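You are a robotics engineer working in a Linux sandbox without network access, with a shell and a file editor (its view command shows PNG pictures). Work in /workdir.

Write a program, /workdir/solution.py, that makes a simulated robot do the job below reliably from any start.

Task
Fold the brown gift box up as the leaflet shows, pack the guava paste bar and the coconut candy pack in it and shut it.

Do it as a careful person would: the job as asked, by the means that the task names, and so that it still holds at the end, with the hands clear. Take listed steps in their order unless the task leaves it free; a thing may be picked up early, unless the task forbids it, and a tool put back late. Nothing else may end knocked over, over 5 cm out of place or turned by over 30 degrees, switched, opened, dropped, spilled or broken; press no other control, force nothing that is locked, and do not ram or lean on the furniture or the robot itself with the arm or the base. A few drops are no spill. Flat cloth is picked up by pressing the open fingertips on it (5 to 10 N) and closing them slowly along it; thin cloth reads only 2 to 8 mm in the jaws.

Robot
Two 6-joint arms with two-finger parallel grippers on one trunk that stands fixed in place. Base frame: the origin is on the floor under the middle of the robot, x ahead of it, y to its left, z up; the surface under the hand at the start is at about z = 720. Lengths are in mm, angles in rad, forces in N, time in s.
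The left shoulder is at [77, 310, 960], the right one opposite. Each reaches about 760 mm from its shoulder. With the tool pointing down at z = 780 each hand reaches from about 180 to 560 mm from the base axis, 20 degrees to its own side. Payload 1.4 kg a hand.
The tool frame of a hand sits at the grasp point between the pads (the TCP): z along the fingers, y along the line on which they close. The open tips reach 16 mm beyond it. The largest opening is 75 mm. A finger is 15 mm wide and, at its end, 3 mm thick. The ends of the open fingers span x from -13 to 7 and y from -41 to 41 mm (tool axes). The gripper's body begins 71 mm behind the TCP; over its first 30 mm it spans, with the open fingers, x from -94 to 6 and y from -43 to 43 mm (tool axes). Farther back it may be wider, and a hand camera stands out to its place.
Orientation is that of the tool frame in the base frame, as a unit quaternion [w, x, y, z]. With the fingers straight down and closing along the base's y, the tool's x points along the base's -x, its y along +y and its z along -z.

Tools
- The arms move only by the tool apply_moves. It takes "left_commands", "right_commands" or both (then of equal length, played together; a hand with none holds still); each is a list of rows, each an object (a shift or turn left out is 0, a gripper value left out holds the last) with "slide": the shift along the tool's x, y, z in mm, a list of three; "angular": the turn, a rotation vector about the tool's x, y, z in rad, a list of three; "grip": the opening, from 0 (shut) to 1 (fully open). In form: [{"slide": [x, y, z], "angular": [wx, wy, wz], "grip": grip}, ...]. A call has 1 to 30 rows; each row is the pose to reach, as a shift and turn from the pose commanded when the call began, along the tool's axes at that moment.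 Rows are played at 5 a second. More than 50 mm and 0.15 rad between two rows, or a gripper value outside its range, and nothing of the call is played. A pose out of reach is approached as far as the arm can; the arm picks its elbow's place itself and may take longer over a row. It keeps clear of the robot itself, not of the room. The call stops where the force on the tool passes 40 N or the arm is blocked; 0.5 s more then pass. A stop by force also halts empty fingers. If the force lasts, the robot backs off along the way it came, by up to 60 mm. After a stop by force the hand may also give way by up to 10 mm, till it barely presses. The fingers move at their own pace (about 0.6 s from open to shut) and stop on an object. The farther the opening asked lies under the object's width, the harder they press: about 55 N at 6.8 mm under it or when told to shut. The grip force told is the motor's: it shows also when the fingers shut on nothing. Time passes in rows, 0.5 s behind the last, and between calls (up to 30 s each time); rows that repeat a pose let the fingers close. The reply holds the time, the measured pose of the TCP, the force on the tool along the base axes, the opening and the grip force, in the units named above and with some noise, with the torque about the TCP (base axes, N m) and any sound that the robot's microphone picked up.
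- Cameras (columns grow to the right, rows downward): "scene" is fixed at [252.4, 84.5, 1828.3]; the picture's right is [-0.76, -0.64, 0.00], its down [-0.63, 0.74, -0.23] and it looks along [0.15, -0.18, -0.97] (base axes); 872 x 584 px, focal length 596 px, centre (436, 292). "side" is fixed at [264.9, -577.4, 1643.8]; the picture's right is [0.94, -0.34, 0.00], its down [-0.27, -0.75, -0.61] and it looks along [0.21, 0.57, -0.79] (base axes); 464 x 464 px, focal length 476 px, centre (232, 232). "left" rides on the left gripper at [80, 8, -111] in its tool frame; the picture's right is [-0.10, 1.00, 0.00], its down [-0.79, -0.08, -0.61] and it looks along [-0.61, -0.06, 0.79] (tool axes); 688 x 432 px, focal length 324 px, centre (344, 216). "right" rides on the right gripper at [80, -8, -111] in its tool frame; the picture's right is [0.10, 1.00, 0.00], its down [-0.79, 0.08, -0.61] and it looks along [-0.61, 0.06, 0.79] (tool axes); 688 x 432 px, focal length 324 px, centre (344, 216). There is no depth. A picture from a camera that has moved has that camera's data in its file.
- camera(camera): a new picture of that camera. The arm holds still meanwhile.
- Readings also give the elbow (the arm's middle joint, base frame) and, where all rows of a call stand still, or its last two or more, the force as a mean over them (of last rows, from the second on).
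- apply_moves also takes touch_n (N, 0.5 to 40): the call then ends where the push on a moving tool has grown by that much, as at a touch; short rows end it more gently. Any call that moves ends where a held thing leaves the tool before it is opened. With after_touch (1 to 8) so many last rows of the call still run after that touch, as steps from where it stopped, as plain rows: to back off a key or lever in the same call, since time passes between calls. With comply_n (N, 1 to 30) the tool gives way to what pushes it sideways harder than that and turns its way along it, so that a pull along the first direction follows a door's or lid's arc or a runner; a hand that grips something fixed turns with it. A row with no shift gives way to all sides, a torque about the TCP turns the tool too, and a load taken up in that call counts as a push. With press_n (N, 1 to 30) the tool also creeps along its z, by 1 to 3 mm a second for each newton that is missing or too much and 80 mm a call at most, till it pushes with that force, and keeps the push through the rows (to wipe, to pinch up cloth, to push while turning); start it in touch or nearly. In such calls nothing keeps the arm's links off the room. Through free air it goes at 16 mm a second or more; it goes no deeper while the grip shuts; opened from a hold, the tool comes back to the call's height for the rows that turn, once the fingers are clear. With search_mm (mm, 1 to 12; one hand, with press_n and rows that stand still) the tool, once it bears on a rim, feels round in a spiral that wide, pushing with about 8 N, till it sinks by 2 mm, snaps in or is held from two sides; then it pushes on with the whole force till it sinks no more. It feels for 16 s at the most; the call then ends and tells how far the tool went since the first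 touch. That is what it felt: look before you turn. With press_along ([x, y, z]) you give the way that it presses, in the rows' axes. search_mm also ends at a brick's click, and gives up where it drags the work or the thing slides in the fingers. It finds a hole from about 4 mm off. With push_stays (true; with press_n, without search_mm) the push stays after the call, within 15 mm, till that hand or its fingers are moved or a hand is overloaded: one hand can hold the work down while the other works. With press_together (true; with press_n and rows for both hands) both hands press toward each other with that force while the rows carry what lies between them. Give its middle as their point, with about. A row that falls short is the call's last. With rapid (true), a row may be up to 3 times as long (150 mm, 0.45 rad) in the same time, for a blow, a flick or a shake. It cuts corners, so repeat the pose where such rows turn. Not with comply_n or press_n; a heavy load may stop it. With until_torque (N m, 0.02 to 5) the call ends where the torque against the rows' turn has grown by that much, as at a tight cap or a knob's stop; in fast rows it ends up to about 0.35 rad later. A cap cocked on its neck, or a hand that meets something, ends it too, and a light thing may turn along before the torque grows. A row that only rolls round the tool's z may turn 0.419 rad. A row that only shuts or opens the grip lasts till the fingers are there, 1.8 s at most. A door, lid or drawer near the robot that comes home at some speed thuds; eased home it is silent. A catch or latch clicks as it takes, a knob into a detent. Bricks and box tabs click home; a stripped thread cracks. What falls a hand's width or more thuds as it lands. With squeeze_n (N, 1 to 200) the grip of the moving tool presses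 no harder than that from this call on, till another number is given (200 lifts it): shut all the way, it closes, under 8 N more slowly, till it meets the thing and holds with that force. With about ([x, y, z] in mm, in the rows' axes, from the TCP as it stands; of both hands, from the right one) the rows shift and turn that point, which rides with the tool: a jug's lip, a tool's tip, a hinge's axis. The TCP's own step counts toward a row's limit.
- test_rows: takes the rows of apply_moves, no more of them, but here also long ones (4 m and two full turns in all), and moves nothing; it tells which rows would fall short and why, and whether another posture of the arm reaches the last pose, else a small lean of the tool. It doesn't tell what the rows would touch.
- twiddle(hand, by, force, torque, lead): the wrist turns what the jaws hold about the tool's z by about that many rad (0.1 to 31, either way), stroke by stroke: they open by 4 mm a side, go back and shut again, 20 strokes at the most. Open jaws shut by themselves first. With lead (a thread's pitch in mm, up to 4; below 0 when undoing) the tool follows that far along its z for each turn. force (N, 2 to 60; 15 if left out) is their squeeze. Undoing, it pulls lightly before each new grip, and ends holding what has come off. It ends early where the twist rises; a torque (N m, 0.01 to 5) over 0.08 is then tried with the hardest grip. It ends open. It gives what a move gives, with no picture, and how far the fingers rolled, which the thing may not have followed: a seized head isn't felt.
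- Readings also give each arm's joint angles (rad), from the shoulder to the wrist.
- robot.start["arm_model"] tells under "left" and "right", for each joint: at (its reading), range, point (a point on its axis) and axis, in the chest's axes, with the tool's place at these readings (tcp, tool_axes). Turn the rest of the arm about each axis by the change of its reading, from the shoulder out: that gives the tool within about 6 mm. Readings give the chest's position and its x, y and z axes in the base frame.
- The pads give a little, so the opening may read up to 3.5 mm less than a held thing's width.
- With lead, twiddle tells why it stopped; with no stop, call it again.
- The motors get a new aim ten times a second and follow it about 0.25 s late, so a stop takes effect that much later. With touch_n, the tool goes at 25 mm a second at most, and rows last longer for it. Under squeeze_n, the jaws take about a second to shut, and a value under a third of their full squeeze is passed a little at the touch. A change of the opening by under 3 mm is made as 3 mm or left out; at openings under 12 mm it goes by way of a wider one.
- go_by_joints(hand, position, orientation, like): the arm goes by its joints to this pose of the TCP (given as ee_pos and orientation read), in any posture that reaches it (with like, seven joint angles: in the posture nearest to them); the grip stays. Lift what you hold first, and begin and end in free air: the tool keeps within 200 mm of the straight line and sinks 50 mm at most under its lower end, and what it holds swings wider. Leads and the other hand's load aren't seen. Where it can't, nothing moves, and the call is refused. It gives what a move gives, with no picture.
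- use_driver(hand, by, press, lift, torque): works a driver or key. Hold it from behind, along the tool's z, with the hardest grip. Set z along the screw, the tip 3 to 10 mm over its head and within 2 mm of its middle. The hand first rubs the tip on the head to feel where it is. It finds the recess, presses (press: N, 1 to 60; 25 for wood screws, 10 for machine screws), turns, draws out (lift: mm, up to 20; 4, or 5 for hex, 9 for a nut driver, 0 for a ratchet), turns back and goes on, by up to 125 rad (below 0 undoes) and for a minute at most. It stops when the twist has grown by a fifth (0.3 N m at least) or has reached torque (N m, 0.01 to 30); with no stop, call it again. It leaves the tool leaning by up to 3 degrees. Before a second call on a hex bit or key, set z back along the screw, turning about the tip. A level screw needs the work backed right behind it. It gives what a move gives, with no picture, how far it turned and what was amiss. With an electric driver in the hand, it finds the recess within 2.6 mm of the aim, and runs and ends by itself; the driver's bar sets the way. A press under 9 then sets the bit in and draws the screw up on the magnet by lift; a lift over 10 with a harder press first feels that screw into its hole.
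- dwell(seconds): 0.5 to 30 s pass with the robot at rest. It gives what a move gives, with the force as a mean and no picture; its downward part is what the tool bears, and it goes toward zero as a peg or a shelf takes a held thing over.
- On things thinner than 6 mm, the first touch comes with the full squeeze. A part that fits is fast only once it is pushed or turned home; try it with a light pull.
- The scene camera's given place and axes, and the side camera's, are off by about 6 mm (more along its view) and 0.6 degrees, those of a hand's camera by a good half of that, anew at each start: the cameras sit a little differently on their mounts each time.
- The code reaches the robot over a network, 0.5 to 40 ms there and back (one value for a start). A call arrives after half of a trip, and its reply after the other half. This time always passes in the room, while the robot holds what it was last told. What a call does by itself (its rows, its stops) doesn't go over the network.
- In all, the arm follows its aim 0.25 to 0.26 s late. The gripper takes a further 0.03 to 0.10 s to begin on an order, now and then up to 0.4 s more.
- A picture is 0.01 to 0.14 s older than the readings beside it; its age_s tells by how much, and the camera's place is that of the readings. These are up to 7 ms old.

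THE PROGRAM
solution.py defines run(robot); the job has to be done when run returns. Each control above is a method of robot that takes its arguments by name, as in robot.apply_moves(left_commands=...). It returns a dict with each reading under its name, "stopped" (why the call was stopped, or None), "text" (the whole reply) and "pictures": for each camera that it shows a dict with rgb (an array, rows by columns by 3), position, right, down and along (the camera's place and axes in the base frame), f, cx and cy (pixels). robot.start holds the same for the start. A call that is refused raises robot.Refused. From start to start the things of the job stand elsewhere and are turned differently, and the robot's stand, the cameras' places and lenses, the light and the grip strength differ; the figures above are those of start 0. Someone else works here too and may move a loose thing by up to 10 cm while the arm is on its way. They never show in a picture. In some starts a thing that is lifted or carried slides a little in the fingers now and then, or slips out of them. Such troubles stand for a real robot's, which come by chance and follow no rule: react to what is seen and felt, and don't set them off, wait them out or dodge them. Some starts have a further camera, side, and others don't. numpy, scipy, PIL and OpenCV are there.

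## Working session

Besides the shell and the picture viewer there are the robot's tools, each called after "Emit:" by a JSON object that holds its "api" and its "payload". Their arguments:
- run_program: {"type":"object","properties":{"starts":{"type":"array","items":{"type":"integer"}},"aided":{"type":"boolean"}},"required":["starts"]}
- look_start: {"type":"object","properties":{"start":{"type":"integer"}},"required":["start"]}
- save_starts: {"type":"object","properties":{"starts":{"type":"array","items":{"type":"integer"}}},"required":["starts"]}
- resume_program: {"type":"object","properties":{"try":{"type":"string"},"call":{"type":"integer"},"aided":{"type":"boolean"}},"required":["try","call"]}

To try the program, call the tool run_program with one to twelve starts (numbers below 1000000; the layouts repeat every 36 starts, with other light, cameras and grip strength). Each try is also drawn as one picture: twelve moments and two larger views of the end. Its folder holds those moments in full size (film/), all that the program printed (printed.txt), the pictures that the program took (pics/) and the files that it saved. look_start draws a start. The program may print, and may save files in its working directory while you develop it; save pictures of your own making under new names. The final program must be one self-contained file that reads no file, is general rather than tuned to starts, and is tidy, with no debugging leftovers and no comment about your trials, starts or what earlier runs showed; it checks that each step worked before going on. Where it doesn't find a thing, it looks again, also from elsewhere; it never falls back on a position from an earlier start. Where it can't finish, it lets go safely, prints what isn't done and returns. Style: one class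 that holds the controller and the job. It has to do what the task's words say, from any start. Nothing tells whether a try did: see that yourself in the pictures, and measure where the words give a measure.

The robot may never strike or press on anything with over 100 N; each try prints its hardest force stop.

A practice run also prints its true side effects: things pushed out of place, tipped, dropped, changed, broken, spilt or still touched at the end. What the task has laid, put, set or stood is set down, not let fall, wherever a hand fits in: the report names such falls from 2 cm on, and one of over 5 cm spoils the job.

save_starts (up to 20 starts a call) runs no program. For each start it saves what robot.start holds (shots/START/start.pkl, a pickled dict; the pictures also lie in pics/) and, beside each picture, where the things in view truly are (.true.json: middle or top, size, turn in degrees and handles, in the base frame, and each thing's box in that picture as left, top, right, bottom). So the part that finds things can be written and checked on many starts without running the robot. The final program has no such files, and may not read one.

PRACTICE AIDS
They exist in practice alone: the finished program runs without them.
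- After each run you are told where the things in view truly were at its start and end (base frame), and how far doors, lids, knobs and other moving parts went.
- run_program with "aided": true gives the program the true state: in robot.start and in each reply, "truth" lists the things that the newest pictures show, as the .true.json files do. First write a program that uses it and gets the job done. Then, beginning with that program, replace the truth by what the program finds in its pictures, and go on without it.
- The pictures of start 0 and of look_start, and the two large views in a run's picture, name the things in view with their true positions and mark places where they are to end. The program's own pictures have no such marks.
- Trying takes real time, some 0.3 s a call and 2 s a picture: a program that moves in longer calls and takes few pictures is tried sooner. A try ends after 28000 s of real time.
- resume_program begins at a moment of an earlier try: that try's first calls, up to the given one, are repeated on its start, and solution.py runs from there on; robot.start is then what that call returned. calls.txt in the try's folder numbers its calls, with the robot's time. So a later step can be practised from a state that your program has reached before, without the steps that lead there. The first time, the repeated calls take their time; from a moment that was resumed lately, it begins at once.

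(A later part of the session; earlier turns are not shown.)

```bash
cd /workdir && cat src/e_blank.py
```

```text
    # ---- Places on the box.

    def hinge(self, name, angle=None, box=None, **others):
        """The frame on a crease: x along it, y out along the panel, z off the panel's inner face."""
        box = box or self.box
        angles = {**box['angles'], **others, **({} if angle is None else {name: angle})}
        _, point, (x, y), _ = BOX['panels'][name]
        panel = self.frames({**box, 'angles': angles})[BOX['names'].index(name)]
        return panel @ frame(np.array([(y, x, 0), (-x, y, 0), (0, 0, 1)], float), (*point, 0))

    def on_box(self, rotation, point, anchor=TIP):
        return self.box['pose'] @ frame(rotation, point, anchor)

    def angle(self, name):
        return self.box['angles'][name]

    def expect(self, **angles):
        self.box['angles'] = {**self.box['angles'], **angles}

    def flat_place(self):
        """Where the blank lies for its first folds: with the lid toward the leading hand."""
        s, x = SIGN[self.lead], min(max(386, self.table['front'] + 55), self.table['leaflet'][0] - 236)
        return np.array([x, s * (8 - 1.15 * max(x - 386, 0)), 270 - 90 * s])

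    def work_place(self):
        """Where the box stands for all else: with the front wall toward the robot."""
        return np.array([min(max(425, self.table['front'] + 75), self.table['leaflet'][0] - 175), 0, 270])

    def offset_from(self, place):
        change = place - place_of(self.box['pose'])
        return np.r_[change[:2], wrap(change[2])]

    def lies_at(self, place, distance, angle):
        change = self.offset_from(place)
        return norm(change[:2]) < distance and abs(change[2]) < angle

    # ---- The flat blank.

    def stroke_path(self, length):
        """Poses that take the blank toward its place, clear of the trunk, the leaflet and the table's edge."""
        start, change = place_of(self.box['pose']), self.offset_from(self.flat_place())
        change[2] *= 1.12
        shares = np.linspace(0, 1, 9)
        places = start + shares[:, None] * change * length * min(1, 60 / (abs(change[2]) + 1e-6))
        spans = np.array([BOX['points'] @ rz(yaw)[0] for yaw in places[:, 2]])
        low = np.maximum(self.table['front'] + 50, 150 - spans.min(1))
        high = self.table['leaflet'][0] - 12 - spans.max(1)
        excess = np.minimum(np.maximum(places[:, 0], low), high) - places[:, 0]
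        places[:, 0] += excess - excess[0] * (1 - shares)
        return [on_table(*place) for place in places]

    def stroke_holds(self, path):
        """For each hand, a spot on the blank to press on and a lean that suit the whole stroke."""
        options = {hand: [] for hand in HANDS}
        for spot in STROKE_SPOTS:
            track = np.array([at(pose, (*spot, 3)) for pose in path[::4]])
            if track[:, 0].min() < self.table['front'] + 22 or self.distance(self.box, track[:1] - (0, 0, 2)) > 3:
                continue
            for hand, s in SIGN.items():
                for azimuth, tilt, roll in ((80, 22, 90), (80, 22, 0), (40, 35, 0)):
                    rotation = lean(s * azimuth, tilt, s * roll)
                    margin = self.reachable(hand, [frame(rotation, point, TIP) for point in track[::2]], 0)
                    if margin > 10:
                        options[hand].append((spot, rotation, track, min(margin, 40)))

        def merit(pair):
            left, right = pair
            return min(left[3], right[3]) + min((left[2] - right[2])[:, 1].min(), 220)

        for pair in sorted(itertools.product(*options.values()), key=merit, reverse=True)[:12]:
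            gaps = []
            for k in range(3):
                a, b = (self.balls(hand, self.posture(hand, frame(rotation, track[k], TIP))[0], 0)
                        for hand, (_, rotation, track, _) in zip(HANDS, pair))
                gaps.append(ball_gap(a, b))
            if min(gaps) > 30 and norm(np.subtract(pair[0][0], pair[1][0])) > 120:
                return {hand: option[:2] for hand, option in zip(HANDS, pair)}
        return None

    def stroke(self):
        """Slides and turns the blank under one fingertip of each hand."""
        for length in (1, 0.6, 0.3):
            path = self.stroke_path(length)
            holds = self.stroke_holds(path)
            if holds:
                break
        else:
            raise Setback('the blank is out of reach')

        def keys(*stages):
            result = {hand: [] for hand in HANDS}
            for hand, (spot, rotation) in holds.items():
                track = np.array([at(pose, (*spot, 3)) for pose in path])
                heading = unit(np.gradient(track, axis=0))
                for k, height, weight, drag, rows in stages:
                    pose = frame(rotation, track[k] + (0, 0, height), TIP)
                    result[hand].append((self.pushing(hand, pose, drag * heading[k] - (0, 0, weight)), 0, rows))
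            return result

        for hand, ((pose, *_),) in keys((0, 45, 0, 0, 1)).items():
            self.travel(hand, pose, 0)
        self.look_again()
        self.move_hands(keys((0, 12, 0, 0, 1), (0, 0, 0, 0, 3), (0, 0, 10, 0, 3)))
        self.move_hands(keys(*[(k, 0, 10, 4.5, 1) for k in range(9)], (8, 0, 10, 4.5, 2)), step=15)
        self.move_hands(keys((8, 0, 0, 0, 3), (8, 70, 0, 0, 1)))
        self.box['pose'] = path[-1]
        self.withdraw(*HANDS)
        self.observe()

    def pinch_up(self, name):
        """Pinches a flat panel between its edge and its crease, and tips it up."""
        hand, s = self.lead, SIGN[self.lead]
        along, flip, top, span = {'front': (-40 * s, s, 50, 62.5), 'tuck': (0, -s, 42, 58.0)}[name]
        wide = min(OPEN, span + 14)
        inset = wide - span - 6

        def key(height, tilt, width, inset, weight=0, share=0.0, rows=1, squeeze=0):
            rotation = rx(tilt) @ ry(-3 * flip) @ axes((0, 0, -1), (0, flip, 0))
            pose = self.hinge(name, 0) @ frame(rotation, (along, -inset, height), finger(-flip, width))
            return self.bearing(hand, pose, weight, finger(flip, (2 * share - 1) * width)), width - squeeze, rows

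        self.travel(hand, key(70, -2.5, wide, inset)[0], wide)
        self.move(hand, key(22, -2.5, wide, inset, rows=5))
        self.look_again(hand)
        self.move(hand, key(10, -2.5, wide, inset), key(1, -2.5, wide, inset, rows=4),
                  key(1, -2.5, wide, inset, 16, 0.25, rows=5), step=5)
        widths = list(np.arange(wide - 3, span - 5.6, -3))
        self.move(hand, *[key(1, -2.5, width, min(inset, width - span + 2.5), 16, 0.25)
                          for width in widths + widths[-1:]])
        self.move(hand, *[key(1 + 3 * cos_sin(tilt)[1], tilt, span - 4.5, -3, 21, rows=2, squeeze=1)
                          for tilt in np.linspace(0, top, top // 6 + 1)])
        self.wait(3)
        self.move(hand, (self.aim[hand], OPEN, 3))
        self.move(hand, key(2, top, OPEN, 3), key(6, top - 6, OPEN, 9), key(8, 8, OPEN, 9), key(80, 8, OPEN, 5))
        self.expect(**{name: 0.45 * top})
        self.withdraw(hand)
        self.observe(*HANDS, unsure=[name])

    def raise_back(self):
        """One hand pins the floor; the other ploughs under the lid and bends the back wall far over."""
        hand, helper, s = self.lead, OTHER[self.lead], SIGN[self.lead]

        def pin(height, weight=0, rows=1):
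            pose = self.on_box(lean(90, 48, -90 * s), (0, -10 - 1.11 * height, 3 + height))
            return self.bearing(helper, pose, weight), 0, rows

        def key(point, tilt=63, force=(0, 0), rows=1):
            crease = self.hinge('back', 0)
            pose = crease @ frame(rx(-tilt) @ axes((0, 0, -1), (0, -s, 0)), (0, *point), TIP)
            return self.pushing(hand, pose, crease[:3, :3] @ (0, *force)), 0, rows

        def arc(angle, force=0, rows=1):
            return key(54 * cos_sin(angle) + 3 * cos_sin(angle - 90), 63 - 0.3 * max(angle - 70, 0),
                       -force * cos_sin(angle - 78), rows)

        self.travel(helper, pin(50)[0], 0)
        self.travel(hand, key((260, 60), 55)[0], 0)
        self.look_again(*HANDS)
        self.move(helper, pin(12), pin(0, rows=3), pin(0, 26, rows=6))
        self.move(hand, key((250, 20)), key((235, 5)), key((195, 5)))
        self.move(hand, *map(key, ((150, 30), (120, 80), (92, 112), (54, 78), (30, 46))), step=12)
        self.move(hand, *map(arc, (70, 80, 90, 100, 110, 120, 130)), step=8)
        self.move(hand, *[arc(angle, force, 3) for angle, force in
                          ((135, 5), (137, 8), (139, 11), (141, 14), (143, 16), (146, 18), (148, 20))])
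        self.wait(4)
        self.move(hand, arc(145, rows=5), *map(arc, (135, 125, 110, 95, 80, 70)), key((80, 45)),
                  key((150, 60), 55), step=12)
        self.move(helper, pin(0, rows=5), pin(80))
        self.expect(back=82, **{f'{side} back ear': -8 for side in HANDS})
        self.withdraw(*HANDS)
        self.observe(*HANDS, unsure=['back', 'lid'])

    # ---- Holding the box by its front wall.

    def holder(self):
        return self.grasp and self.grasp['hand']

    def wall_pose(self, angle, pitch=None, height=0, grasp=None):
        """The holding hand's pose for an angle of the front wall."""
        grasp = grasp or self.grasp
        rotation = self.hinge('front', pitch or angle, grasp['box'])[:3, :3] @ grasp['rotation']
        return frame(rotation, at(self.hinge('front', angle, grasp['box']), grasp['point']) + (0, 0, height), TIP)

    def wall_key(self, angle, weight=0, height=0, rows=1, width=0):
        hand = self.holder()
        pose = self.bearing(hand, self.wall_pose(angle, height=height), weight)
        return self.chain(hand, self.ik(hand, pose)[0] + self.grasp['give'])[0], width, rows

    def work_wall(self, *keys, step=8):
        """Moves the holding hand; the box follows it."""
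        hand = self.holder()
        self.move(hand, *keys, step=step)
        if not 0.8 < self.opening(hand) < 5:
            raise Setback('the front wall is not in the fingers')
        crease = self.pose[hand] @ self.grasp['crease']
        yaw = place_of(crease)[2] + 180
        self.box['pose'] = on_table(*crease[:2, 3] + 51.5 * cos_sin(yaw + 90), yaw)

    def grip_wall(self, hand):
        """Grips the front wall's rim and stands the wall upright."""
        s, angle = SIGN[hand], self.angle('front')
        sideways = abs(self.offset_from(self.work_place())[2]) > 55
        along, flip, beta = (-20 * s, -s, 5 * s) if sideways else (-52 * s, s, 29 * s)
        pitch = angle if sideways else max(angle, min(angle + 20, 60))
        width = 24 + 0.8 * (pitch - angle)
        grasp = dict(hand=hand, box=self.box, give=0, point=(along, 46 if angle > 80 else 42, 0),
                     rotation=rz(beta) @ axes((0, -1, 0), (0, 0, -flip)))
        self.travel(hand, backed(self.wall_pose(angle, pitch, grasp=grasp), 55), width)
        self.look_again(hand)
        angle = self.angle('front')
        pose = self.wall_pose(angle, pitch, grasp=grasp)
        self.track(hand, (backed(pose, 25), width), (pose, width), step=12)
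        self.grasp = dict(grasp, box=dict(self.box))
        self.grasp['crease'] = inv(self.wall_pose(angle)) @ self.hinge('front', 0)
        self.move(hand, (self.wall_pose((angle + pitch) / 2, pitch), width / 2, 2), (self.wall_pose(pitch), 0, 6),
                  squeeze_n=200)
        self.work_wall(*[self.wall_key(a, 6) for a in np.linspace(pitch, 90, 2 + int(abs(90 - pitch) / 10))], step=20)
        self.expect(front=89)

    def carry_box(self, place):
        """Drags the box by its front wall."""
        hand, box = self.holder(), self.grasp['box']
        start = place_of(box['pose'])
        change = np.r_[place[:2] - start[:2], wrap(place[2] - start[2])]
        keys = []
        for share in np.linspace(0, 1, 7)[1:]:
            box['pose'] = on_table(*start + share * change)
            keys.append(self.wall_key(85, 2))
        self.work_wall(*keys, self.wall_key(85, height=1.5, rows=3), step=10)
        for _ in range(2):
            self.grasp['give'] += self.ik(hand, self.wall_pose(85, height=1.5))[0] - self.q[hand]
            self.work_wall(self.wall_key(85, height=1.5, rows=4))

    def release_box(self):
        hand = self.holder()
        if hand:
            locked = bool(self.latched)
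            angle, width = (89, 26) if locked else (55, 36)
            self.move(hand, self.wall_key(89 if locked else 85, 2, rows=3))
            self.grasp['give'] *= locked
            self.move(hand, self.wall_key(angle, 1), self.wall_key(angle, rows=4, width=width),
                      (backed(self.wall_pose(angle), 60), width), step=15)
            self.grasp = None
            self.expect(front=89 if locked else 46)
            self.withdraw(hand)
            self.observe(hand, unsure=['front'])

    def hold_box(self, hand):
        """Has this hand hold the box down at the work place."""
        if self.holder() == hand:
            return
        self.release_box()
        goal = self.work_place()
        if abs(self.offset_from(goal)[2]) > 55:
            self.grip_wall(hand)
            self.carry_box(np.r_[min(goal[0] + 15, self.flat_place()[0] + 60), 0, 270 + 32 * SIGN[hand]])
            self.release_box()
        self.grip_wall(hand)
        if not self.lies_at(goal, 14, 4):
            self.carry_box(goal)
        self.work_wall(self.wall_key(90, 20, rows=5))
        self.observe(OTHER[hand])
```

```bash
cd /workdir && cat src/f_sides.py
```

```text
    # ---- The side walls. Each hand works on its own side while the other holds the box.

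    def fold_ear(self, hand, name):
        """Sweeps an ear far inward with the shut fingertips, so that it springs back to square."""
        s = SIGN[hand]

        def key(angle, gap=0):
            crease = self.hinge(name, angle)
            point = at(crease, (0, 34, -1.5 - gap))
            point += crease[:3, 0] * (TABLE + 22 - point[2]) / crease[2, 0]
            rotation = self.box['pose'][:3, :3] @ (
                lean(90 + 90 * s, 40) if 'front' in name
                else lean(90 + s * np.interp(angle, (30, 140), (90, 52)), 53, 90 * s))
            normal = crease[:3, 2]
            return frame(rotation, point - normal * (np.abs(normal @ rotation[:, :2]) @ (5.5, 2.6)), TIP), 0

        self.hold_box(OTHER[hand])
        start = min(self.angle(name), 75)
        self.travel(hand, backed(key(start, 14)[0], 60), 0)
        self.look_again(hand)
        self.move(hand, key(start, 14))
        self.move(hand, *map(key, np.arange(135, start, -15)[::-1]), step=7)
        self.track(hand, key(152), key(152), gain=0.7, step=7)
        self.wait(5)
        self.move(hand, *map(key, range(135, 70, -15)), key(70, 10), (backed(key(70, 10)[0], 60), 0), step=12)
        self.expect(**{name: 87})
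        self.withdraw(hand)
        self.observe(hand, unsure=['back', name])

    def straighten_back(self, hand):
        """Pushes the back wall upright, so that its ear comes to lie within the side wall's reach."""
        s = SIGN[hand]

        def key(angle, gap=0):
            rotation = self.box['pose'][:3, :3] @ lean(90 + 90 * s, 63, 90 * s)
            return frame(rotation, at(self.hinge('back', angle), (76 * s, 32, -7.5 - gap)), TIP), 0

        start = key(min(self.angle('back') - 12, 60), 12)
        self.travel(hand, backed(start[0], 90), 0)
        self.move(hand, start)
        self.move(hand, *map(key, (65, 80, 92, 92)), step=6)
        self.move(hand, key(80), key(68), key(65, 5), (backed(key(65, 5)[0], 90), 0), step=8)
        self.expect(back=78)

    def side_key(self, hand, point, tilt, width=0, beta=24, along=15, rows=1):
        """The upper fingertip at a point (out, up) from the side wall's crease."""
        s = SIGN[hand]
        rotation = rx(-tilt) @ ry(s * beta) @ axes((0, 0, -1), (0, -s, 0))
        return self.hinge(f'{hand} outer', 0) @ frame(rotation, (s * along, *point), finger(s, width)), width, rows

    @staticmethod
    def inner_point(outer, bend):
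        """The middle of the inner wall, for an angle of the outer wall and the bend between the two."""
        return 63 * cos_sin(outer) + 7 * cos_sin(outer + bend / 2) + 35 * cos_sin(outer + bend)

    def raise_side(self, hand):
        """Gets a fingertip under the side wall while the box is tipped up, and stands the wall upright."""
        first = not self.latched

        def under(angle, width=0):
            return self.side_key(hand, self.inner_point(angle, 10) + 2 * cos_sin(angle - 80), 63, width)

        beside, above = self.side_key(hand, (160, 25), 60), self.side_key(hand, (160, 90), 55)
        self.travel(hand, self.side_key(hand, (150, 60), 55, along=25)[0], 0)
        self.look_again(hand)
        self.work_wall(self.wall_key(88, height=1.5, rows=4), self.wall_key(90, height=32 if first else 22))
        self.move(hand, *[self.side_key(hand, point, 63, 0, 10, 25)
                          for point in ((150, 15), (145, 7), (100, 7), (100, 20))], step=12)
        wall = 78 if first else 89
        self.work_wall(self.wall_key(wall, height=1.5), self.wall_key(wall, 20, rows=5))
        if first:
            self.move(hand, *map(under, (15, 20, 25, 30, 35, 40, 45, 50, 40, 30, 20, 12)), beside, above, step=10)
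            self.expect(**{f'{hand} outer': 17})
            self.work_wall(self.wall_key(90, 20, rows=4))
            self.straighten_back(hand)
            self.travel(hand, above[0], 0)
            self.look_again(hand)
            self.move(hand, beside, under(10), step=15)
        self.move(hand, *[under(angle, np.interp(angle, (30, 75), (0, 60))) for angle in range(15, 90, 5)],
                  self.side_key(hand, self.inner_point(88, 10) + (2, 0), 63, 60), step=8)

    def roll_side(self, hand):
        """The lower finger backs the outer wall while the upper one rolls the inner wall over and in."""

        def rolled(bend):
            upper = self.inner_point(90, bend) + 1.5 * cos_sin(bend) + (0, np.interp(bend, (60, 120), (0, 3)))
            lower = (np.interp(bend, (10, 60, 120, 160), (24, 8, 3, 1.5)), np.interp(bend, (10, 90, 180), (48, 42, 31)))
            out, up = lower - upper
            return self.side_key(hand, upper, np.degrees(np.arctan2(-up, out)), np.hypot(out, up),
                                 np.interp(bend, (60, 145), (24, 32)), np.interp(bend, (60, 145), (15, 8)), 2)

        self.track(hand, *map(rolled, range(25, 150, 15)), gain=0.5)

    def squeeze_side(self, hand):
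        """With a finger on either side, presses the inner wall to the outer one till its tab clicks."""

        def key(height, width, rows=3):
            return self.side_key(hand, (2.5 - width, height), 0, width, 32, 2, rows)

        self.track(hand, key(24, 30, 4), key(12, 30, 4), gain=0.5)
        self.move(hand, key(12, 26), key(13, 23), key(15, 20), key(17, 17), key(18, 14), step=8)
        clicks, pose = self.clicks, key(16, 9)[0]
        for force in (7, 11):
            if self.clicks == clicks:
                self.move(hand, (pose, 0, 6), (self.bearing(hand, pose, 4), 0, 4), squeeze_n=force)
            if self.clicks == clicks:
                self.move(hand, (self.bearing(hand, pose, 4), 13, 5))
        self.move(hand, (self.pose[hand], 30, 4), squeeze_n=200)
        self.move(hand, (raised(self.aim[hand], 75), 30))

    def seat_side(self, hand):
        """Presses on top of the rolled wall, so that its tab goes deep into the floor's slot."""
        s = SIGN[hand]

        def key(height, weight=0, rows=1):
            pose = self.on_box(lean(90 + 72 * s, 72, 90 * s), (72 * s, -2, height))
            return self.bearing(hand, pose, weight, TIP - (0, 0, 8)), 0, rows

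        self.travel(hand, key(92)[0], 0)
        self.move(hand, key(76), key(69, rows=2), key(67, 4, 3), key(66, 9, 3), key(66, 14, 3), key(66, 14, 2),
                  key(69, rows=3), key(92), step=15)

    def stands(self, side):
        return self.angle(f'{side} outer') > 80 and self.angle(f'{side} strip') + self.angle(f'{side} inner') > 150

    def build_side(self, hand):
        creases = {f'{hand} {name}': angle for name, angle in SIDE_CREASES.items()}
        self.hold_box(OTHER[hand])
        if not self.stands(hand):
            self.raise_side(hand)
            self.roll_side(hand)
            self.squeeze_side(hand)
            self.expect(**creases)
        self.seat_side(hand)
        self.withdraw(hand)
        if self.clicks > len(self.latched):
            self.latched.append(hand)
            self.expect(back=89, **creases)
        self.observe(hand, unsure=['back', *list(creases)[:3]])

    # ---- The lid.

    def fold_tuck(self, hand):
        """Grips the tuck flap by its faces, and bends the lid back and the flap far over."""
        s = SIGN[hand]

        def key(lid, tuck, width, rows=1, out=0):
            rotation = rz(-58 * s) @ axes((0, -1, 0), (0, 0, s))
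            return backed(self.hinge('tuck', tuck, lid=lid) @ frame(rotation, (42 * s, 30, 0), TIP), out), width, rows

        self.hold_box(OTHER[hand])
        self.travel(hand, key(self.angle('lid'), self.angle('tuck'), 40, out=60)[0], 40)
        self.look_again(hand)
        start = np.array([self.angle('lid'), self.angle('tuck')])
        self.track(hand, key(*start, 40, out=20), key(*start, 40))
        self.move(hand, key(*start, 15, 2), key(*start, 0, 4), squeeze_n=20)
        gripped = self.opening(hand) > 0.8
        if gripped:
            self.move(hand, *[key(*start + share * ((-62, 118) - start), 0, 2)
                              for share in (0.15, 0.3, 0.45, 0.6, 0.8, 1, 1)], step=10)
            self.wait(2)
            self.move(hand, key(-45, 90, 0), key(-32, 68, 0, 3), step=12)
            self.expect(lid=-25, tuck=60)
        self.move(hand, (self.aim[hand], 40, 4), (backed(self.aim[hand], 70), 40), step=12, squeeze_n=200)
        self.withdraw(hand)
        self.observe(hand, unsure=['lid', 'tuck'])

    def fold_wing(self, hand):
        """One finger backs the lid while the other sweeps the wing far over."""
        s, name = SIGN[hand], f'{hand} wing'

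        def key(out, ahead, width, along=55, force=(0, 0), rows=1):
            lid = self.hinge('lid')
            rotation = self.box['pose'][:3, :3] @ rx(self.angle('lid')) @ lean(90 + 78 * s, 72)
            tip = finger(np.sign(rotation[:, 1] @ lid[:3, 2]), width)
            pose = frame(rotation, at(lid, (s * out, along, ahead)), tip)
            return self.pushing(hand, pose, lid[:3, :3] @ (s * force[0], 0, force[1]), tip), width, rows

        def swept(angle, effort=1, rows=1):
            radius, lead, gap, along, force = (np.interp(angle, (0, 15, 60, 90, 120, 160), values) for values in (
                (44, 44, 44, 41, 35, 31), (0, 8, 8, 0, 1, 1.5), (16, 16, 16, 12, 6, 2.5), (55, 55, 55, 52, 43, 42),
                (1, 1.5, 2, 2, 2, 2)))
            cos, sin = cos_sin(angle)
            ahead = radius * sin + lead
            return key(76.5 + radius * cos, ahead, ahead + gap, along, effort * force * np.array([-sin, max(cos, 0)]), rows)

        self.hold_box(OTHER[hand])
        self.travel(hand, key(165, -14, 6, 75)[0], 6)
        self.look_again(hand)
        self.track(hand, key(140, -14, 6), key(121, -14, 6), gain=0.7)
        self.track(hand, *map(swept, (0, 15, 30, 45, 60, 75, 90, 105, 120, 140)), swept(152, rows=2),
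                   swept(158, rows=3), gain=0.3)
        self.wait(3)
        self.move(hand, *[swept(angle, 0) for angle in (140, 120, 105, 90)], key(100, 41, 53), key(150, 41, 53, 75),
                  step=10)
        self.expect(**{name: 92})
        self.withdraw(hand)
        self.observe(hand, unsure=['lid', name])

    def shut_lid(self, hand):
        """Leads the lid down by the tuck flap, pinches the flap in behind the front wall and presses the lid."""
        s, helper = SIGN[hand], OTHER[hand]

        def pin(height, weight=0, rows=1):
            pose = self.on_box(lean(90 - 85 * s, 56), (-85 * s, -18, height), (5, 0, 15))
            return self.bearing(helper, pose, weight), 30, rows

        def pitched(pitch):
            return self.box['pose'][:3, :3] @ rx(pitch) @ lean(90 + 90 * s, np.interp(pitch, (10, 40), (32, 18)))

        def on_tuck(lid, tuck, radius, width, pitch, height=0, force=(0, 0), rows=1):
            point = at(self.hinge('tuck', tuck, lid=lid), (10 * s, radius, -1.5)) + (0, 0, height)
            pose = frame(pitched(pitch), point, finger(s, width))
            return self.pushing(hand, pose, self.hinge('lid', lid)[:3, :3] @ (0, -force[0], force[1])), width, rows

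        def pinched(lid, tuck, radius, gap=0):
            pose = inv(self.hinge('lid', lid)) @ on_tuck(lid, tuck, radius, 0, lid - 18)[0]
            width = min((at(pose, TIP)[2] + 3) / abs(pose[2, 1]) + gap, 72)
            return on_tuck(lid, tuck, radius, width, lid - 18, force=(2, 1), rows=2)

        def on_lid(lid, force=1.5, height=0, width=70, pitch=10):
            crease, tip = self.hinge('lid', lid), finger(-s, width)
            pose = frame(pitched(pitch), at(crease, (10 * s, 70, -3.5)) + (0, 0, height), tip)
            return self.pushing(hand, pose, force * crease[:3, 2], tip), width, 2

        self.release_box()
        self.travel(helper, pin(110)[0], 30)
        self.look_again(helper)
        self.track(helper, pin(80), pin(70), gain=0.8)
        self.move(helper, pin(65, rows=2), pin(64, 14, 4))
        self.travel(hand, on_tuck(self.angle('lid'), self.angle('tuck'), 36, 72, 18, 40)[0], 72)
        self.look_again(hand)
        start = np.array([self.angle('lid'), self.angle('tuck') + 5, 18])
        self.track(hand, on_tuck(start[0], start[1] - 5, 36, 72, 18, 8),
                   *[on_tuck(lid, tuck, 36, 72, pitch) for lid, tuck, pitch in np.linspace(start, (10, 80, 8), 4)[1:]],
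                   on_tuck(20, 84, 38, 72, 8), on_tuck(30, 90, 38, 60, 12), pinched(38, 100, 38, 6),
                   pinched(44, 120, 38), pinched(52, 124, 37), pinched(58, 122, 36), pinched(64, 118, 34), gain=0.5)
        self.track(hand, on_lid(66, width=42, pitch=38), on_lid(68, width=55, pitch=24), on_lid(70), on_lid(80), gain=0.3)
        self.move(hand, on_lid(90), on_lid(90, 6), on_lid(90, 6), step=8)
        self.wait(3)
        self.move(hand, on_lid(90), on_lid(90, 0, 30), on_lid(90, 0, 90), step=10)
        self.move(helper, pin(66, rows=3), pin(110))
        self.expect(lid=90, tuck=89)
        self.withdraw(*HANDS)
        self.observe(*HANDS, unsure=['lid', 'tuck'])
```

```bash
cd /workdir && cat src/g_packs.py src/h_job.py; cat dev.py go.sh sm.py
```

```text
    # ---- The packs.

    def room(self, points):
        """How far points on the table lie from the ways that the blank and the hands have still to go."""
        room = np.full(len(points), np.inf)
        flat, work = self.flat_place(), self.work_place()
        lanes = [] if len(self.latched) == 2 else [(work[0] + SIDE_LANE[0], 0, *SIDE_LANE[1:])]
        places = [place_of(self.box['pose'])]
        if self.angle('back') < 50:
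            places.append(places[0] + self.offset_from(flat))
            lanes.append((flat[0] + PLOUGH_LANE[0], -SIGN[self.lead] * PLOUGH_LANE[2] / 2, PLOUGH_LANE[1], PLOUGH_LANE[2] / 2))
        places.append(places[-1] + np.r_[work[:2] - places[-1][:2], wrap(work[2] - places[-1][2])])
        for k, (a, b) in enumerate(zip(places, places[1:]), 2):
            angles = {**self.box['angles'], **({'back': 90} if k == len(places) else {})}
            for place in np.linspace(a, b, 2 + int(abs(a[2] - b[2]) / 8)):
                blank = dict(shape=BOX, pose=on_table(*place), angles=angles)
                room = np.minimum(room, self.distance(blank, np.c_[points, np.full(len(points), TABLE + 2)]) - 12)
        for x, y, depth, length in lanes:
            room = np.minimum(room, (np.abs(points - (x, y)) - (depth, length)).max(1))
        return room

    @staticmethod
    def footprint(name, pose):
        return at(pose, SHAPES[name]['points'][::4])[:, :2]

    def choose_grip(self, name, plain=False):
        """A hand, its pose on the pack, and that pose as seen from the pack; plain: fit for packing."""
        x, y, yaw = place_of(self.things[name]['pose'])
        level = self.things[name]['pose'][2, 3] - TABLE
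        for hand in HANDS[::1 if y > 0 else -1][:1 if plain else 2]:
            for skew, side, tilt, shift in PACK_GRIPS[:1] if plain else PACK_GRIPS:
                point, options = (-shift, 0, 5 + 30 * abs(cos_sin(side)[1])), []
                for azimuth in (yaw, yaw + 180):
                    pose = raised(on_table(x, y, azimuth), level) @ frame(rz(skew) @ rx(side) @ lean(0, tilt), point, TIP)
                    options.append((min(self.reachable(hand, [pose, raised(pose, 50)]), 60) + cos_sin(azimuth - 45 * SIGN[hand])[0], pose))
                margin, pose = max(options, key=lambda option: option[0])
                if margin > 9:
                    return hand, pose, frame(lean(0, tilt), point, TIP)
        return None

    def pick(self, name, plain=False):
        """Takes a pack up gently; returns the hand and its pose as seen from the pack."""
        for again in (False, True):
            choice = self.choose_grip(name, plain)
            if not choice or again and choice[0] != hand:
                raise Setback(f'the {name} is out of reach')
            hand, pose, grip = choice
            if hand == self.holder():
                self.release_box()
            self.travel(hand, raised(pose, 45), OPEN)
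            if not again:
                pack, score = self.spot_pack(name, self.view(hand), self.things[name]['pose'][:2, 3])
                if score < 0.4:
                    del self.things[name]
                    raise Setback(f'the {name} is gone')
                self.things[name] = pack
        self.move(hand, (raised(pose, 28), OPEN))
        self.track(hand, (raised(pose, 8), OPEN), (pose, OPEN, 2), gain=0.7)
        self.move(hand, (self.aim[hand], 0, 7), squeeze_n=12)
        self.things[name]['held'] = hand
        self.carry_pack(name, raised(pose, 16))
        return hand, grip

    def check_hold(self, name):
        if abs(self.opening(self.things[name]['held']) - PACKS[name][1] + 1) > 6:
            raise Setback(f'the {name} is not in the fingers')

    def carry_pack(self, name, pose, *further):
        """Carries the pack in a straight line, turning it the way round that the wrist allows."""
        hand = self.things[name]['held']
        halfway = self.chain(hand, (self.aim_q[hand] + self.posture(hand, pose)[0]) / 2)[0]
        halfway[:3, 3] = (self.aim[hand][:3, 3] + pose[:3, 3]) / 2
        self.move(hand, *[(key, 0) for key in (halfway, pose, *further)])
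        self.check_hold(name)

    def lower_pack(self, name, *poses):
        for pose in poses:
            self.track(self.things[name]['held'], (pose, 0), gain=0.7)
            self.check_hold(name)

    def put(self, name, grip, goal, rise):
        """Lowers the held pack onto its place, lets go and draws the hand up."""
        hand = self.things[name]['held']
        self.lower_pack(name, *[raised(goal @ grip, height) for height in (10, 2, 0)])
        width = self.opening(hand) + 9
        self.move(hand, (self.aim[hand], width, 4))
        self.things[name] = dict(shape=SHAPES[name], pose=goal, angles={})
        self.move(hand, (raised(self.aim[hand], rise), width), squeeze_n=200)

    def parking_spots(self, name, hand):
        """Poses beside the work for a pack, the best first."""
        base, foot = self.arm[hand]['points'][0][:2], self.table['leaflet'][0]
        spots = [on_table(x, -SIGN[hand] * y, azimuth) for x in range(290, 580, 20) for y in range(320, 530, 15)
                 for azimuth in (0, -45, 45, 90 * SIGN[hand]) if 300 < norm((x, -SIGN[hand] * y) - base) < 500]
        prints = np.array([self.footprint(name, spot) for spot in spots])
        points = prints.reshape(-1, 2)
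        margins = [self.room(points), points[:, 0] - self.table['front'], foot - points[:, 0],
                   self.table['sides'][1] - points[:, 1], points[:, 1] - self.table['sides'][0]]
        for other in PACKS:
            if other != name and other in self.things:
                margins.append(norm(points - self.things[other]['pose'][:2, 3]) - 90)
        margins = np.min(margins, 0).reshape(len(spots), -1).min(1)
        here = self.things[name]['pose'][:2, 3]
        merits = np.minimum(margins, 30) - [norm(spot[:2, 3] - here) / 40 + 4 * abs(spot[1, 0]) for spot in spots]
        return [spots[k] for k in np.argsort(-merits)]

    def park(self, name):
        """Moves a pack out of the way, to where a hand takes it up easily."""
        if name not in self.things:
            self.find_pack(name)
        hand, grip = self.pick(name)
        goal = next((spot for spot in self.parking_spots(name, hand) if self.reachable(
            hand, [spot @ grip, spot @ frame(lean(0, 12), (0, 0, 55), TIP)]) > 12), self.things[name]['pose'])
        self.carry_pack(name, raised(goal @ grip, 16))
        self.put(name, grip, goal, 60)
        self.parked[name] = goal[:2, 3]
        self.withdraw(hand, wide=True)
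        self.observe()

    def misplaced(self, name):
        pack = self.things.get(name)
        if not pack or not self.choose_grip(name, True):
            return True
        moved = name not in self.parked or norm(pack['pose'][:2, 3] - self.parked[name]) > 25
        return moved and self.room(self.footprint(name, pack['pose'])).min() < 0

    def make_room(self):
        """Keeps track of the loose packs, and parks those that are in the way or hard to take."""
        loose = [name for name in PACKS if name not in self.packed]
        for name in loose:
            pack, score = self.spot_pack(name, self.scene)
            if score > 0.62:
                self.things[name] = pack
            self.until(f'find the {name}', lambda: name in self.things, self.find_pack, name, tidy=False)
        for name in loose:
            self.until(f'move the {name} aside', lambda: not self.misplaced(name), self.park, name, tidy=False, tries=4)

    def pack(self, name):
        """Lays a pack into the box, along it and on top of what is there."""
        level = 3 + sum(PACKS[other][2] for other in self.packed)
        self.release_box()
        hand, grip = self.pick(name, plain=True)
        s = SIGN[hand]

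        def goal(out=0, height=0):
            return self.box['pose'] @ frame(rz(90 + 90 * s), (s * out, 4, level + height))

        self.carry_pack(name, goal(215, 16 - level) @ grip, goal(175, 82 - level) @ grip)
        self.look_again(hand)
        self.carry_pack(name, goal(0, 82 - level) @ grip)
        self.lower_pack(name, *[goal(0, height) @ grip for height in (74 - level, 50 - level)])
        self.put(name, grip, goal(), 85 - level)
        del self.things[name]
        self.withdraw(hand)
        self.observe(hand)
        self.packed.append(name)

    # ---- The job.

    def back_off(self):
        """After a setback: lets go of all but the box's wall, and takes the free hands away."""
        for name in PACKS:
            hand = self.things.get(name, {}).get('held')
            if hand:
                del self.things[name]
        if self.grasp and not 0.8 < self.opening(self.holder()) < 5:
            self.grasp = None
        hands = [hand for hand in HANDS if hand != self.holder()]
        for hand in hands:
            if self.clearance(hand, self.q[hand], self.opening(hand)) < 25:
                width = min(self.opening(hand) + 12, OPEN) if self.opening(hand) > 0.8 else 0
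                self.move(hand, (self.pose[hand], width, 4), (backed(self.pose[hand], 70), width), squeeze_n=200)
        self.withdraw(*hands)
        self.observe(*hands if self.sightings else (), unsure=list(self.box['angles']) if self.lead else ())

    def until(self, aim, done, step, *arguments, tries=3, tidy=True):
        """Repeats a step till its aim is seen to be reached."""
        for _ in range(tries):
            if done():
                return
            try:
                if tidy:
                    self.make_room()
                step(*arguments)
            except Setback as setback:
                print(f'Trying again to {aim}: {setback}.')
                self.back_off()
        if not done():
            raise RuntimeError(f'could not {aim}')

    def fold(self, name, least, step, *arguments):
        self.until(f'fold the {name} panel', lambda: self.angle(name) > least, step, *arguments)

    def place_blank(self, distance=20, angle=8):
        self.until('turn the blank', lambda: self.lies_at(self.flat_place(), distance, angle), self.stroke, tries=9)

    def on_flat(self, step, *arguments):
        self.place_blank()
        step(*arguments)

    def work(self):
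        self.until('find the blank', lambda: self.sightings, self.explore, tidy=False)
        self.lead = self.lead or ('right' if self.box['pose'][0, 0] < 0 else 'left')
        lead, second = self.lead, OTHER[self.lead]
        self.place_blank(12, 5)
        self.until('calibrate the arms', lambda: len(self.sightings) > 1, self.calibrate, FINE_LEANS)
        self.fold('front', 16, self.on_flat, self.pinch_up, 'front')
        self.fold('tuck', 11, self.on_flat, self.pinch_up, 'tuck')
        self.fold('back', 68, self.on_flat, self.raise_back)
        for hand in (lead, second):
            for ear in (f'{hand} back ear', f'{hand} front ear'):
                self.fold(ear, 74, self.fold_ear, hand, ear)
            self.until(f'lock the {hand} side wall', lambda: hand in self.latched, self.build_side, hand)
        self.fold('tuck', 45, self.fold_tuck, second)
        for name in PACKS:
            self.until(f'pack the {name}', lambda: name in self.packed, self.pack, name, tries=4)
        for hand in ('right', 'left'):
            self.fold(f'{hand} wing', 84, self.fold_wing, hand)
        self.until('shut the lid', lambda: self.angle('lid') > 85, self.shut_lid, 'right')

    def run(self):
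        try:
            self.work()
            print('The box is folded, packed and shut.')
        except (RuntimeError, Setback) as trouble:
            print(f'Not done: {trouble}.')
            self.let_go()

    def let_go(self):
        try:
            self.release_box()
            self.back_off()
        except Setback as setback:
            print(f'The hands could not be taken clear: {setback}.')


def run(robot):
    GiftBoxJob(robot).run()
import sys,os,glob,pickle,time,copy,traceback,importlib
import numpy as np
import job
from job import *
np.set_printoptions(precision=1,suppress=True,linewidth=200)
TR={'front wall':'front','back wall':'back','lid':'lid','tuck flap':'tuck'}
for w in HANDS:
    TR.update({w+' outer wall':w+' outer',w+' wall top':w+' strip',w+' inner wall':w+' inner',w+' front ear':w+' front ear',w+' back ear':w+' back ear',w+' lid wing':w+' wing'})
def short(n): return n.replace('left ','L').replace('right ','R').replace('front ear','fe').replace('back ear','be')
def true_box(T):
    b=T['box']; a=[]; w=[]
    for n,t in T.items():
        if n in TR and BOX['panels'][TR[n]][0]=='floor' and not t.get('old'): a.append(BOX['panels'][TR[n]][1]); w.append(t['pivot'][:2])
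    yaw=b['yaw']
    if not a: a=[(0,0)]; w=[b['centre'][:2]]
    a=np.array(a,float); w=np.array(w,float)
    if len(a)>2:
        za=(a-a.mean(0))@[1,1j]; zw=(w-w.mean(0))@[1,1j]; yaw=np.degrees(np.angle((zw*za.conj()).sum()))
    c=w.mean(0)-rz(yaw)[:2,:2]@a.mean(0)
    return on_table(*c,yaw),{TR[n]:t['now'] for n,t in T.items() if n in TR and not t.get('old')}
class Proxy:
    def __init__(s,robot,start=None,n=0,T=None):
        s.r=robot; s.n=n; s.start=start or robot.start; s.Refused=robot.Refused; s.T=T or {}; s.t=0; s.say=print; s.harvest(robot.start); s.hook=None
    def harvest(s,r):
        if r.get('truth'):
            for t in s.T.values(): t['old']=True
            for t in r['truth']: s.T[t['name'].replace('brown gift box','box').replace('box ','')]=dict(t)
        s.t=r.get('time',s.t)
    def __getattr__(s,name):
        def call(**k):
            s.n+=1; r=getattr(s.r,name)(**k); s.harvest(r)
            extra=[l for l in r['text'].split('\n') if not l.startswith(('left_','right_','time','chest','left joints','right joints','stops so'))]
            if extra and name!='camera': s.say('   !!',[e[:150] for e in extra])
            if s.hook: s.hook(name,r)
            return r
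        return call
class Stop(Exception): pass
SKIP=('robot','log','scene','o','depth','index','skip','raw')
class Dev(GiftBoxJob):
    def __init__(s,robot,resume=None,**o):
        s.log=open('log.txt','w'); s.o=o; s.depth=0; s.index=0; s.skip=0; s.raw=[]; os.makedirs('rec',exist_ok=True)
        if resume:
            ck=pickle.load(open(glob.glob('/workdir/runs/%03d_*/rec/ck%d.pkl'%resume)[0],'rb'))
            s.robot=Proxy(robot,ck['start'],resume[1],ck['T']); s.__dict__.update(ck['state']); s.skip=ck['index']
            for t in [s.box,*s.things.values(),*([s.grasp['box']] if s.grasp else [])]: t['shape']=SHAPES[t['shape']] if isinstance(t['shape'],str) else t['shape']
            s.robot.say=s.say; s.scene=ck['scene'] and s.prepare('scene',ck['scene']); s.rawscene=ck['scene']
        else:
            p=Proxy(robot); p.say=s.say; s.rawscene=None; super().__init__(p)
        s.robot.hook=s.hook
    def hook(s,name,r):
        if name!='camera' and any(w in s.where() for w in s.o.get('verbose',())) and 'box' in s.robot.T:
            B,A=true_box(s.robot.T); s.say('    .',s.where(),place_of(B),s.robot.T['box']['tilt'],{short(k):round(v) for k,v in A.items() if abs(v)>2},'w',r['left_width'],r['right_width'])
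    def say(s,*a): print(f'{s.robot.n:3d} {s.robot.t:4.0f}',*a,file=s.log,flush=True)
    def where(s):
        st=[f.name for f in traceback.extract_stack() if f.filename.endswith('job.py')]
        return '/'.join([x for x in st if x not in('run','work','until','fold','play','move','move_hands','on_flat','<lambda>','track','make_room','observe','view','<listcomp>')][-3:])
    def state(s): return copy.deepcopy({k:v for k,v in s.__dict__.items() if k not in SKIP+('rawscene',)})
    def until(s,aim,done,step,*a,**k):
        top=s.depth==0
        if top:
            s.index+=1
            if s.index<s.skip: return
        def wrapped(*a):
            s.say('  '*(s.depth-1)+'## '+aim,'cpu %.0f'%time.process_time())
            try: step(*a)
            except Setback as e: s.say('   SETBACK',e,'in',[f.name for f in traceback.extract_tb(e.__traceback__)][1:]); raise
        if top and not done():
            pickle.dump(dict(state=s.state(),start={k:v for k,v in s.robot.start.items() if k!='truth'},T=s.robot.T,index=s.index,scene=s.rawscene),open('rec/ck%d.pkl'%s.robot.n,'wb')); s.say('ck',s.robot.n)
            if s.o.get('stop') and s.o['stop'] in aim: raise Stop
        s.depth+=1
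        try: super().until(aim,done,wrapped,*a,**k)
        finally: s.depth-=1
    def view(s,camera):
        pic=s.take(s.robot.camera(camera=camera))['pictures'][camera]; s.raw.append((camera,pic))
        if camera=='scene': s.rawscene=pic
        return s.prepare(camera,pic)
    def fit_box(s,views,*a,**k):
        rec=dict(state=s.state(),pics=s.raw[-len(views):],args=a,T=copy.deepcopy(s.robot.T),where=s.where()); s.raw=[]
        pickle.dump(rec,open('rec/obs%03d.pkl'%s.robot.n,'wb'))
        tips={h:at(s.pose[h],TIP) for h in HANDS}; t=time.process_time()
        super().fit_box(views,*a,**k)
        Bi=s.box['pose'][:3,:3].T
        txt=' '.join(f"{v['camera'][0]}{Bi@(at(s.pose[v['camera']],TIP)-tips[v['camera']])}" for v in views[1:] if v['camera'] in HANDS)
        if 'box' in s.robot.T:
            B,A=true_box(s.robot.T); e=place_of(s.box['pose'])-place_of(B); e[2]=wrap(e[2])
            txt+=f' err{e} '+' '.join(f'{short(k)}={v:.0f}'+(f'({s.angle(k)-v:+.0f})' if abs(s.angle(k)-v)>2.5 else '') for k,v in A.items() if abs(v)>3 or abs(s.angle(k)-v)>3)
            if s.o.get('override'):
                bad={k:v for k,v in A.items() if abs(s.angle(k)-v)>s.o['override']}
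                if bad: s.expect(**bad); txt+=' OVERRIDE'
        s.say('  obs',s.where(),place_of(s.box['pose']),txt)
    def sighting(s,view):
        pickle.dump(dict(state=s.state(),pics=s.raw[-1:] or [('scene',s.rawscene)],T=copy.deepcopy(s.robot.T)),open('rec/sight%03d.pkl'%s.robot.n,'wb'))
        r=super().sighting(view)
        if r is None: s.say('   no sighting',view['camera'])
        return r
    def find_fingertips(s,hand,views):
        m=s.mount[hand][:3,3].copy(); super().find_fingertips(hand,views); s.say('   tips',hand,m-s.mount[hand][:3,3])
    def adjust(s):
        t=time.process_time(); super().adjust()
        out=[]
        for g in s.sightings[-1][1]:
            c=g['camera']; pose=s.camera_pose(c,s.chain(c,g['joints']+s.error[c][:6])[0] if c in HANDS else g['given']); seen=s.box['pose']@g['seen']
            out.append('%s%.1f'%(c[0],norm(at(pose,FOCUS)-at(seen,FOCUS))))
        s.say('   adjust %.0fs'%(time.process_time()-t),*out)
        for h in HANDS: e=s.error[h]; s.say('   ',h,np.degrees(e[:6]),e[6:9],np.degrees(e[9:12]),e[12:15],np.degrees(e[15:]))
        if 'box' in s.robot.T: s.say('    box err',place_of(inv(true_box(s.robot.T)[0])@s.box['pose']),'scene',s.error['scene'][:3],np.degrees(s.error['scene'][3:]))
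    def survey(s,v): super().survey(v); s.sightings and s.say('   table',{k:np.round(v).tolist() for k,v in s.table.items()})
    def spot_pack(s,name,view,*a,**k):
        p,score=super().spot_pack(name,view,*a,**k); t=s.robot.T.get(name); txt=''
        if view['camera']!='scene': pickle.dump(dict(state=s.state(),pics=s.raw[-1:],name=name,args=a,T=copy.deepcopy(s.robot.T)),open('rec/pack%03d.pkl'%s.robot.n,'wb'))
        if t: e=place_of(p['pose'])-(*t['centre'][:2],t['yaw']); e[2]=(e[2]+90)%180-90; txt=f'err{e}'+' old'*bool(t.get('old'))
        if view['camera']!='scene' or s.o.get('packs') or (score>.62 and t and norm(e[:2])>20): s.say('   pack',name[:5],view['camera'],'%.2f'%score,place_of(p['pose']),txt)
        return p,score
def main(robot,cls=Dev,**o):
    j=cls(robot,**o)
    try: j.run()
    except Stop: pass
    except Exception: j.say([l.strip() for l in traceback.format_exc().split('\n') if 'File' in l][-4:],traceback.format_exc().split('\n')[-2]); print('EXCEPTION')
    j.say('END cpu %.0f'%time.process_time())
def load(f,cls=GiftBoxJob):
    r=pickle.load(open(f,'rb')); j=cls.__new__(cls); j.__dict__.update(r['state']); return j,[j.prepare(*p) for p in r['pics']],r
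#!/bin/bash
cd /workdir; python build.py; cat > solution.py <<EOT
import sys; sys.path.insert(0,'/workdir')
import dev
def run(robot): dev.main(robot,$1)
EOT
import sys,glob,re,os
n=int(sys.argv[1]) if len(sys.argv)>1 else max(int(os.path.basename(d)[:3]) for d in glob.glob('runs/*'))
for d in sorted(glob.glob('runs/%03d_*'%n)):
    L=open(d+'/log.txt').read().split('\n'); steps=[]; out=[]
    for l in L:
        if '## ' in l: steps.append(l.split()[0]+':'+re.sub(r'the |panel|fold |side wall| paste bar| candy pack|aside','',l.split('## ')[1].split(' cpu')[0]).strip().replace('left ','L').replace('right ','R').replace(' ear','E').replace('  ',' '))
        elif 'SETBACK' in l or 'OVERRIDE' in l or 'Error' in l or 'no sight' in l: out.append(re.sub(r'\(the readings.*one| +',' ',l)[:250])
    print('==',d[5:],L[-2]); print(' ',' | '.join(steps)); [print('  ',o) for o in out[:int(os.environ.get('M',6))]]
```

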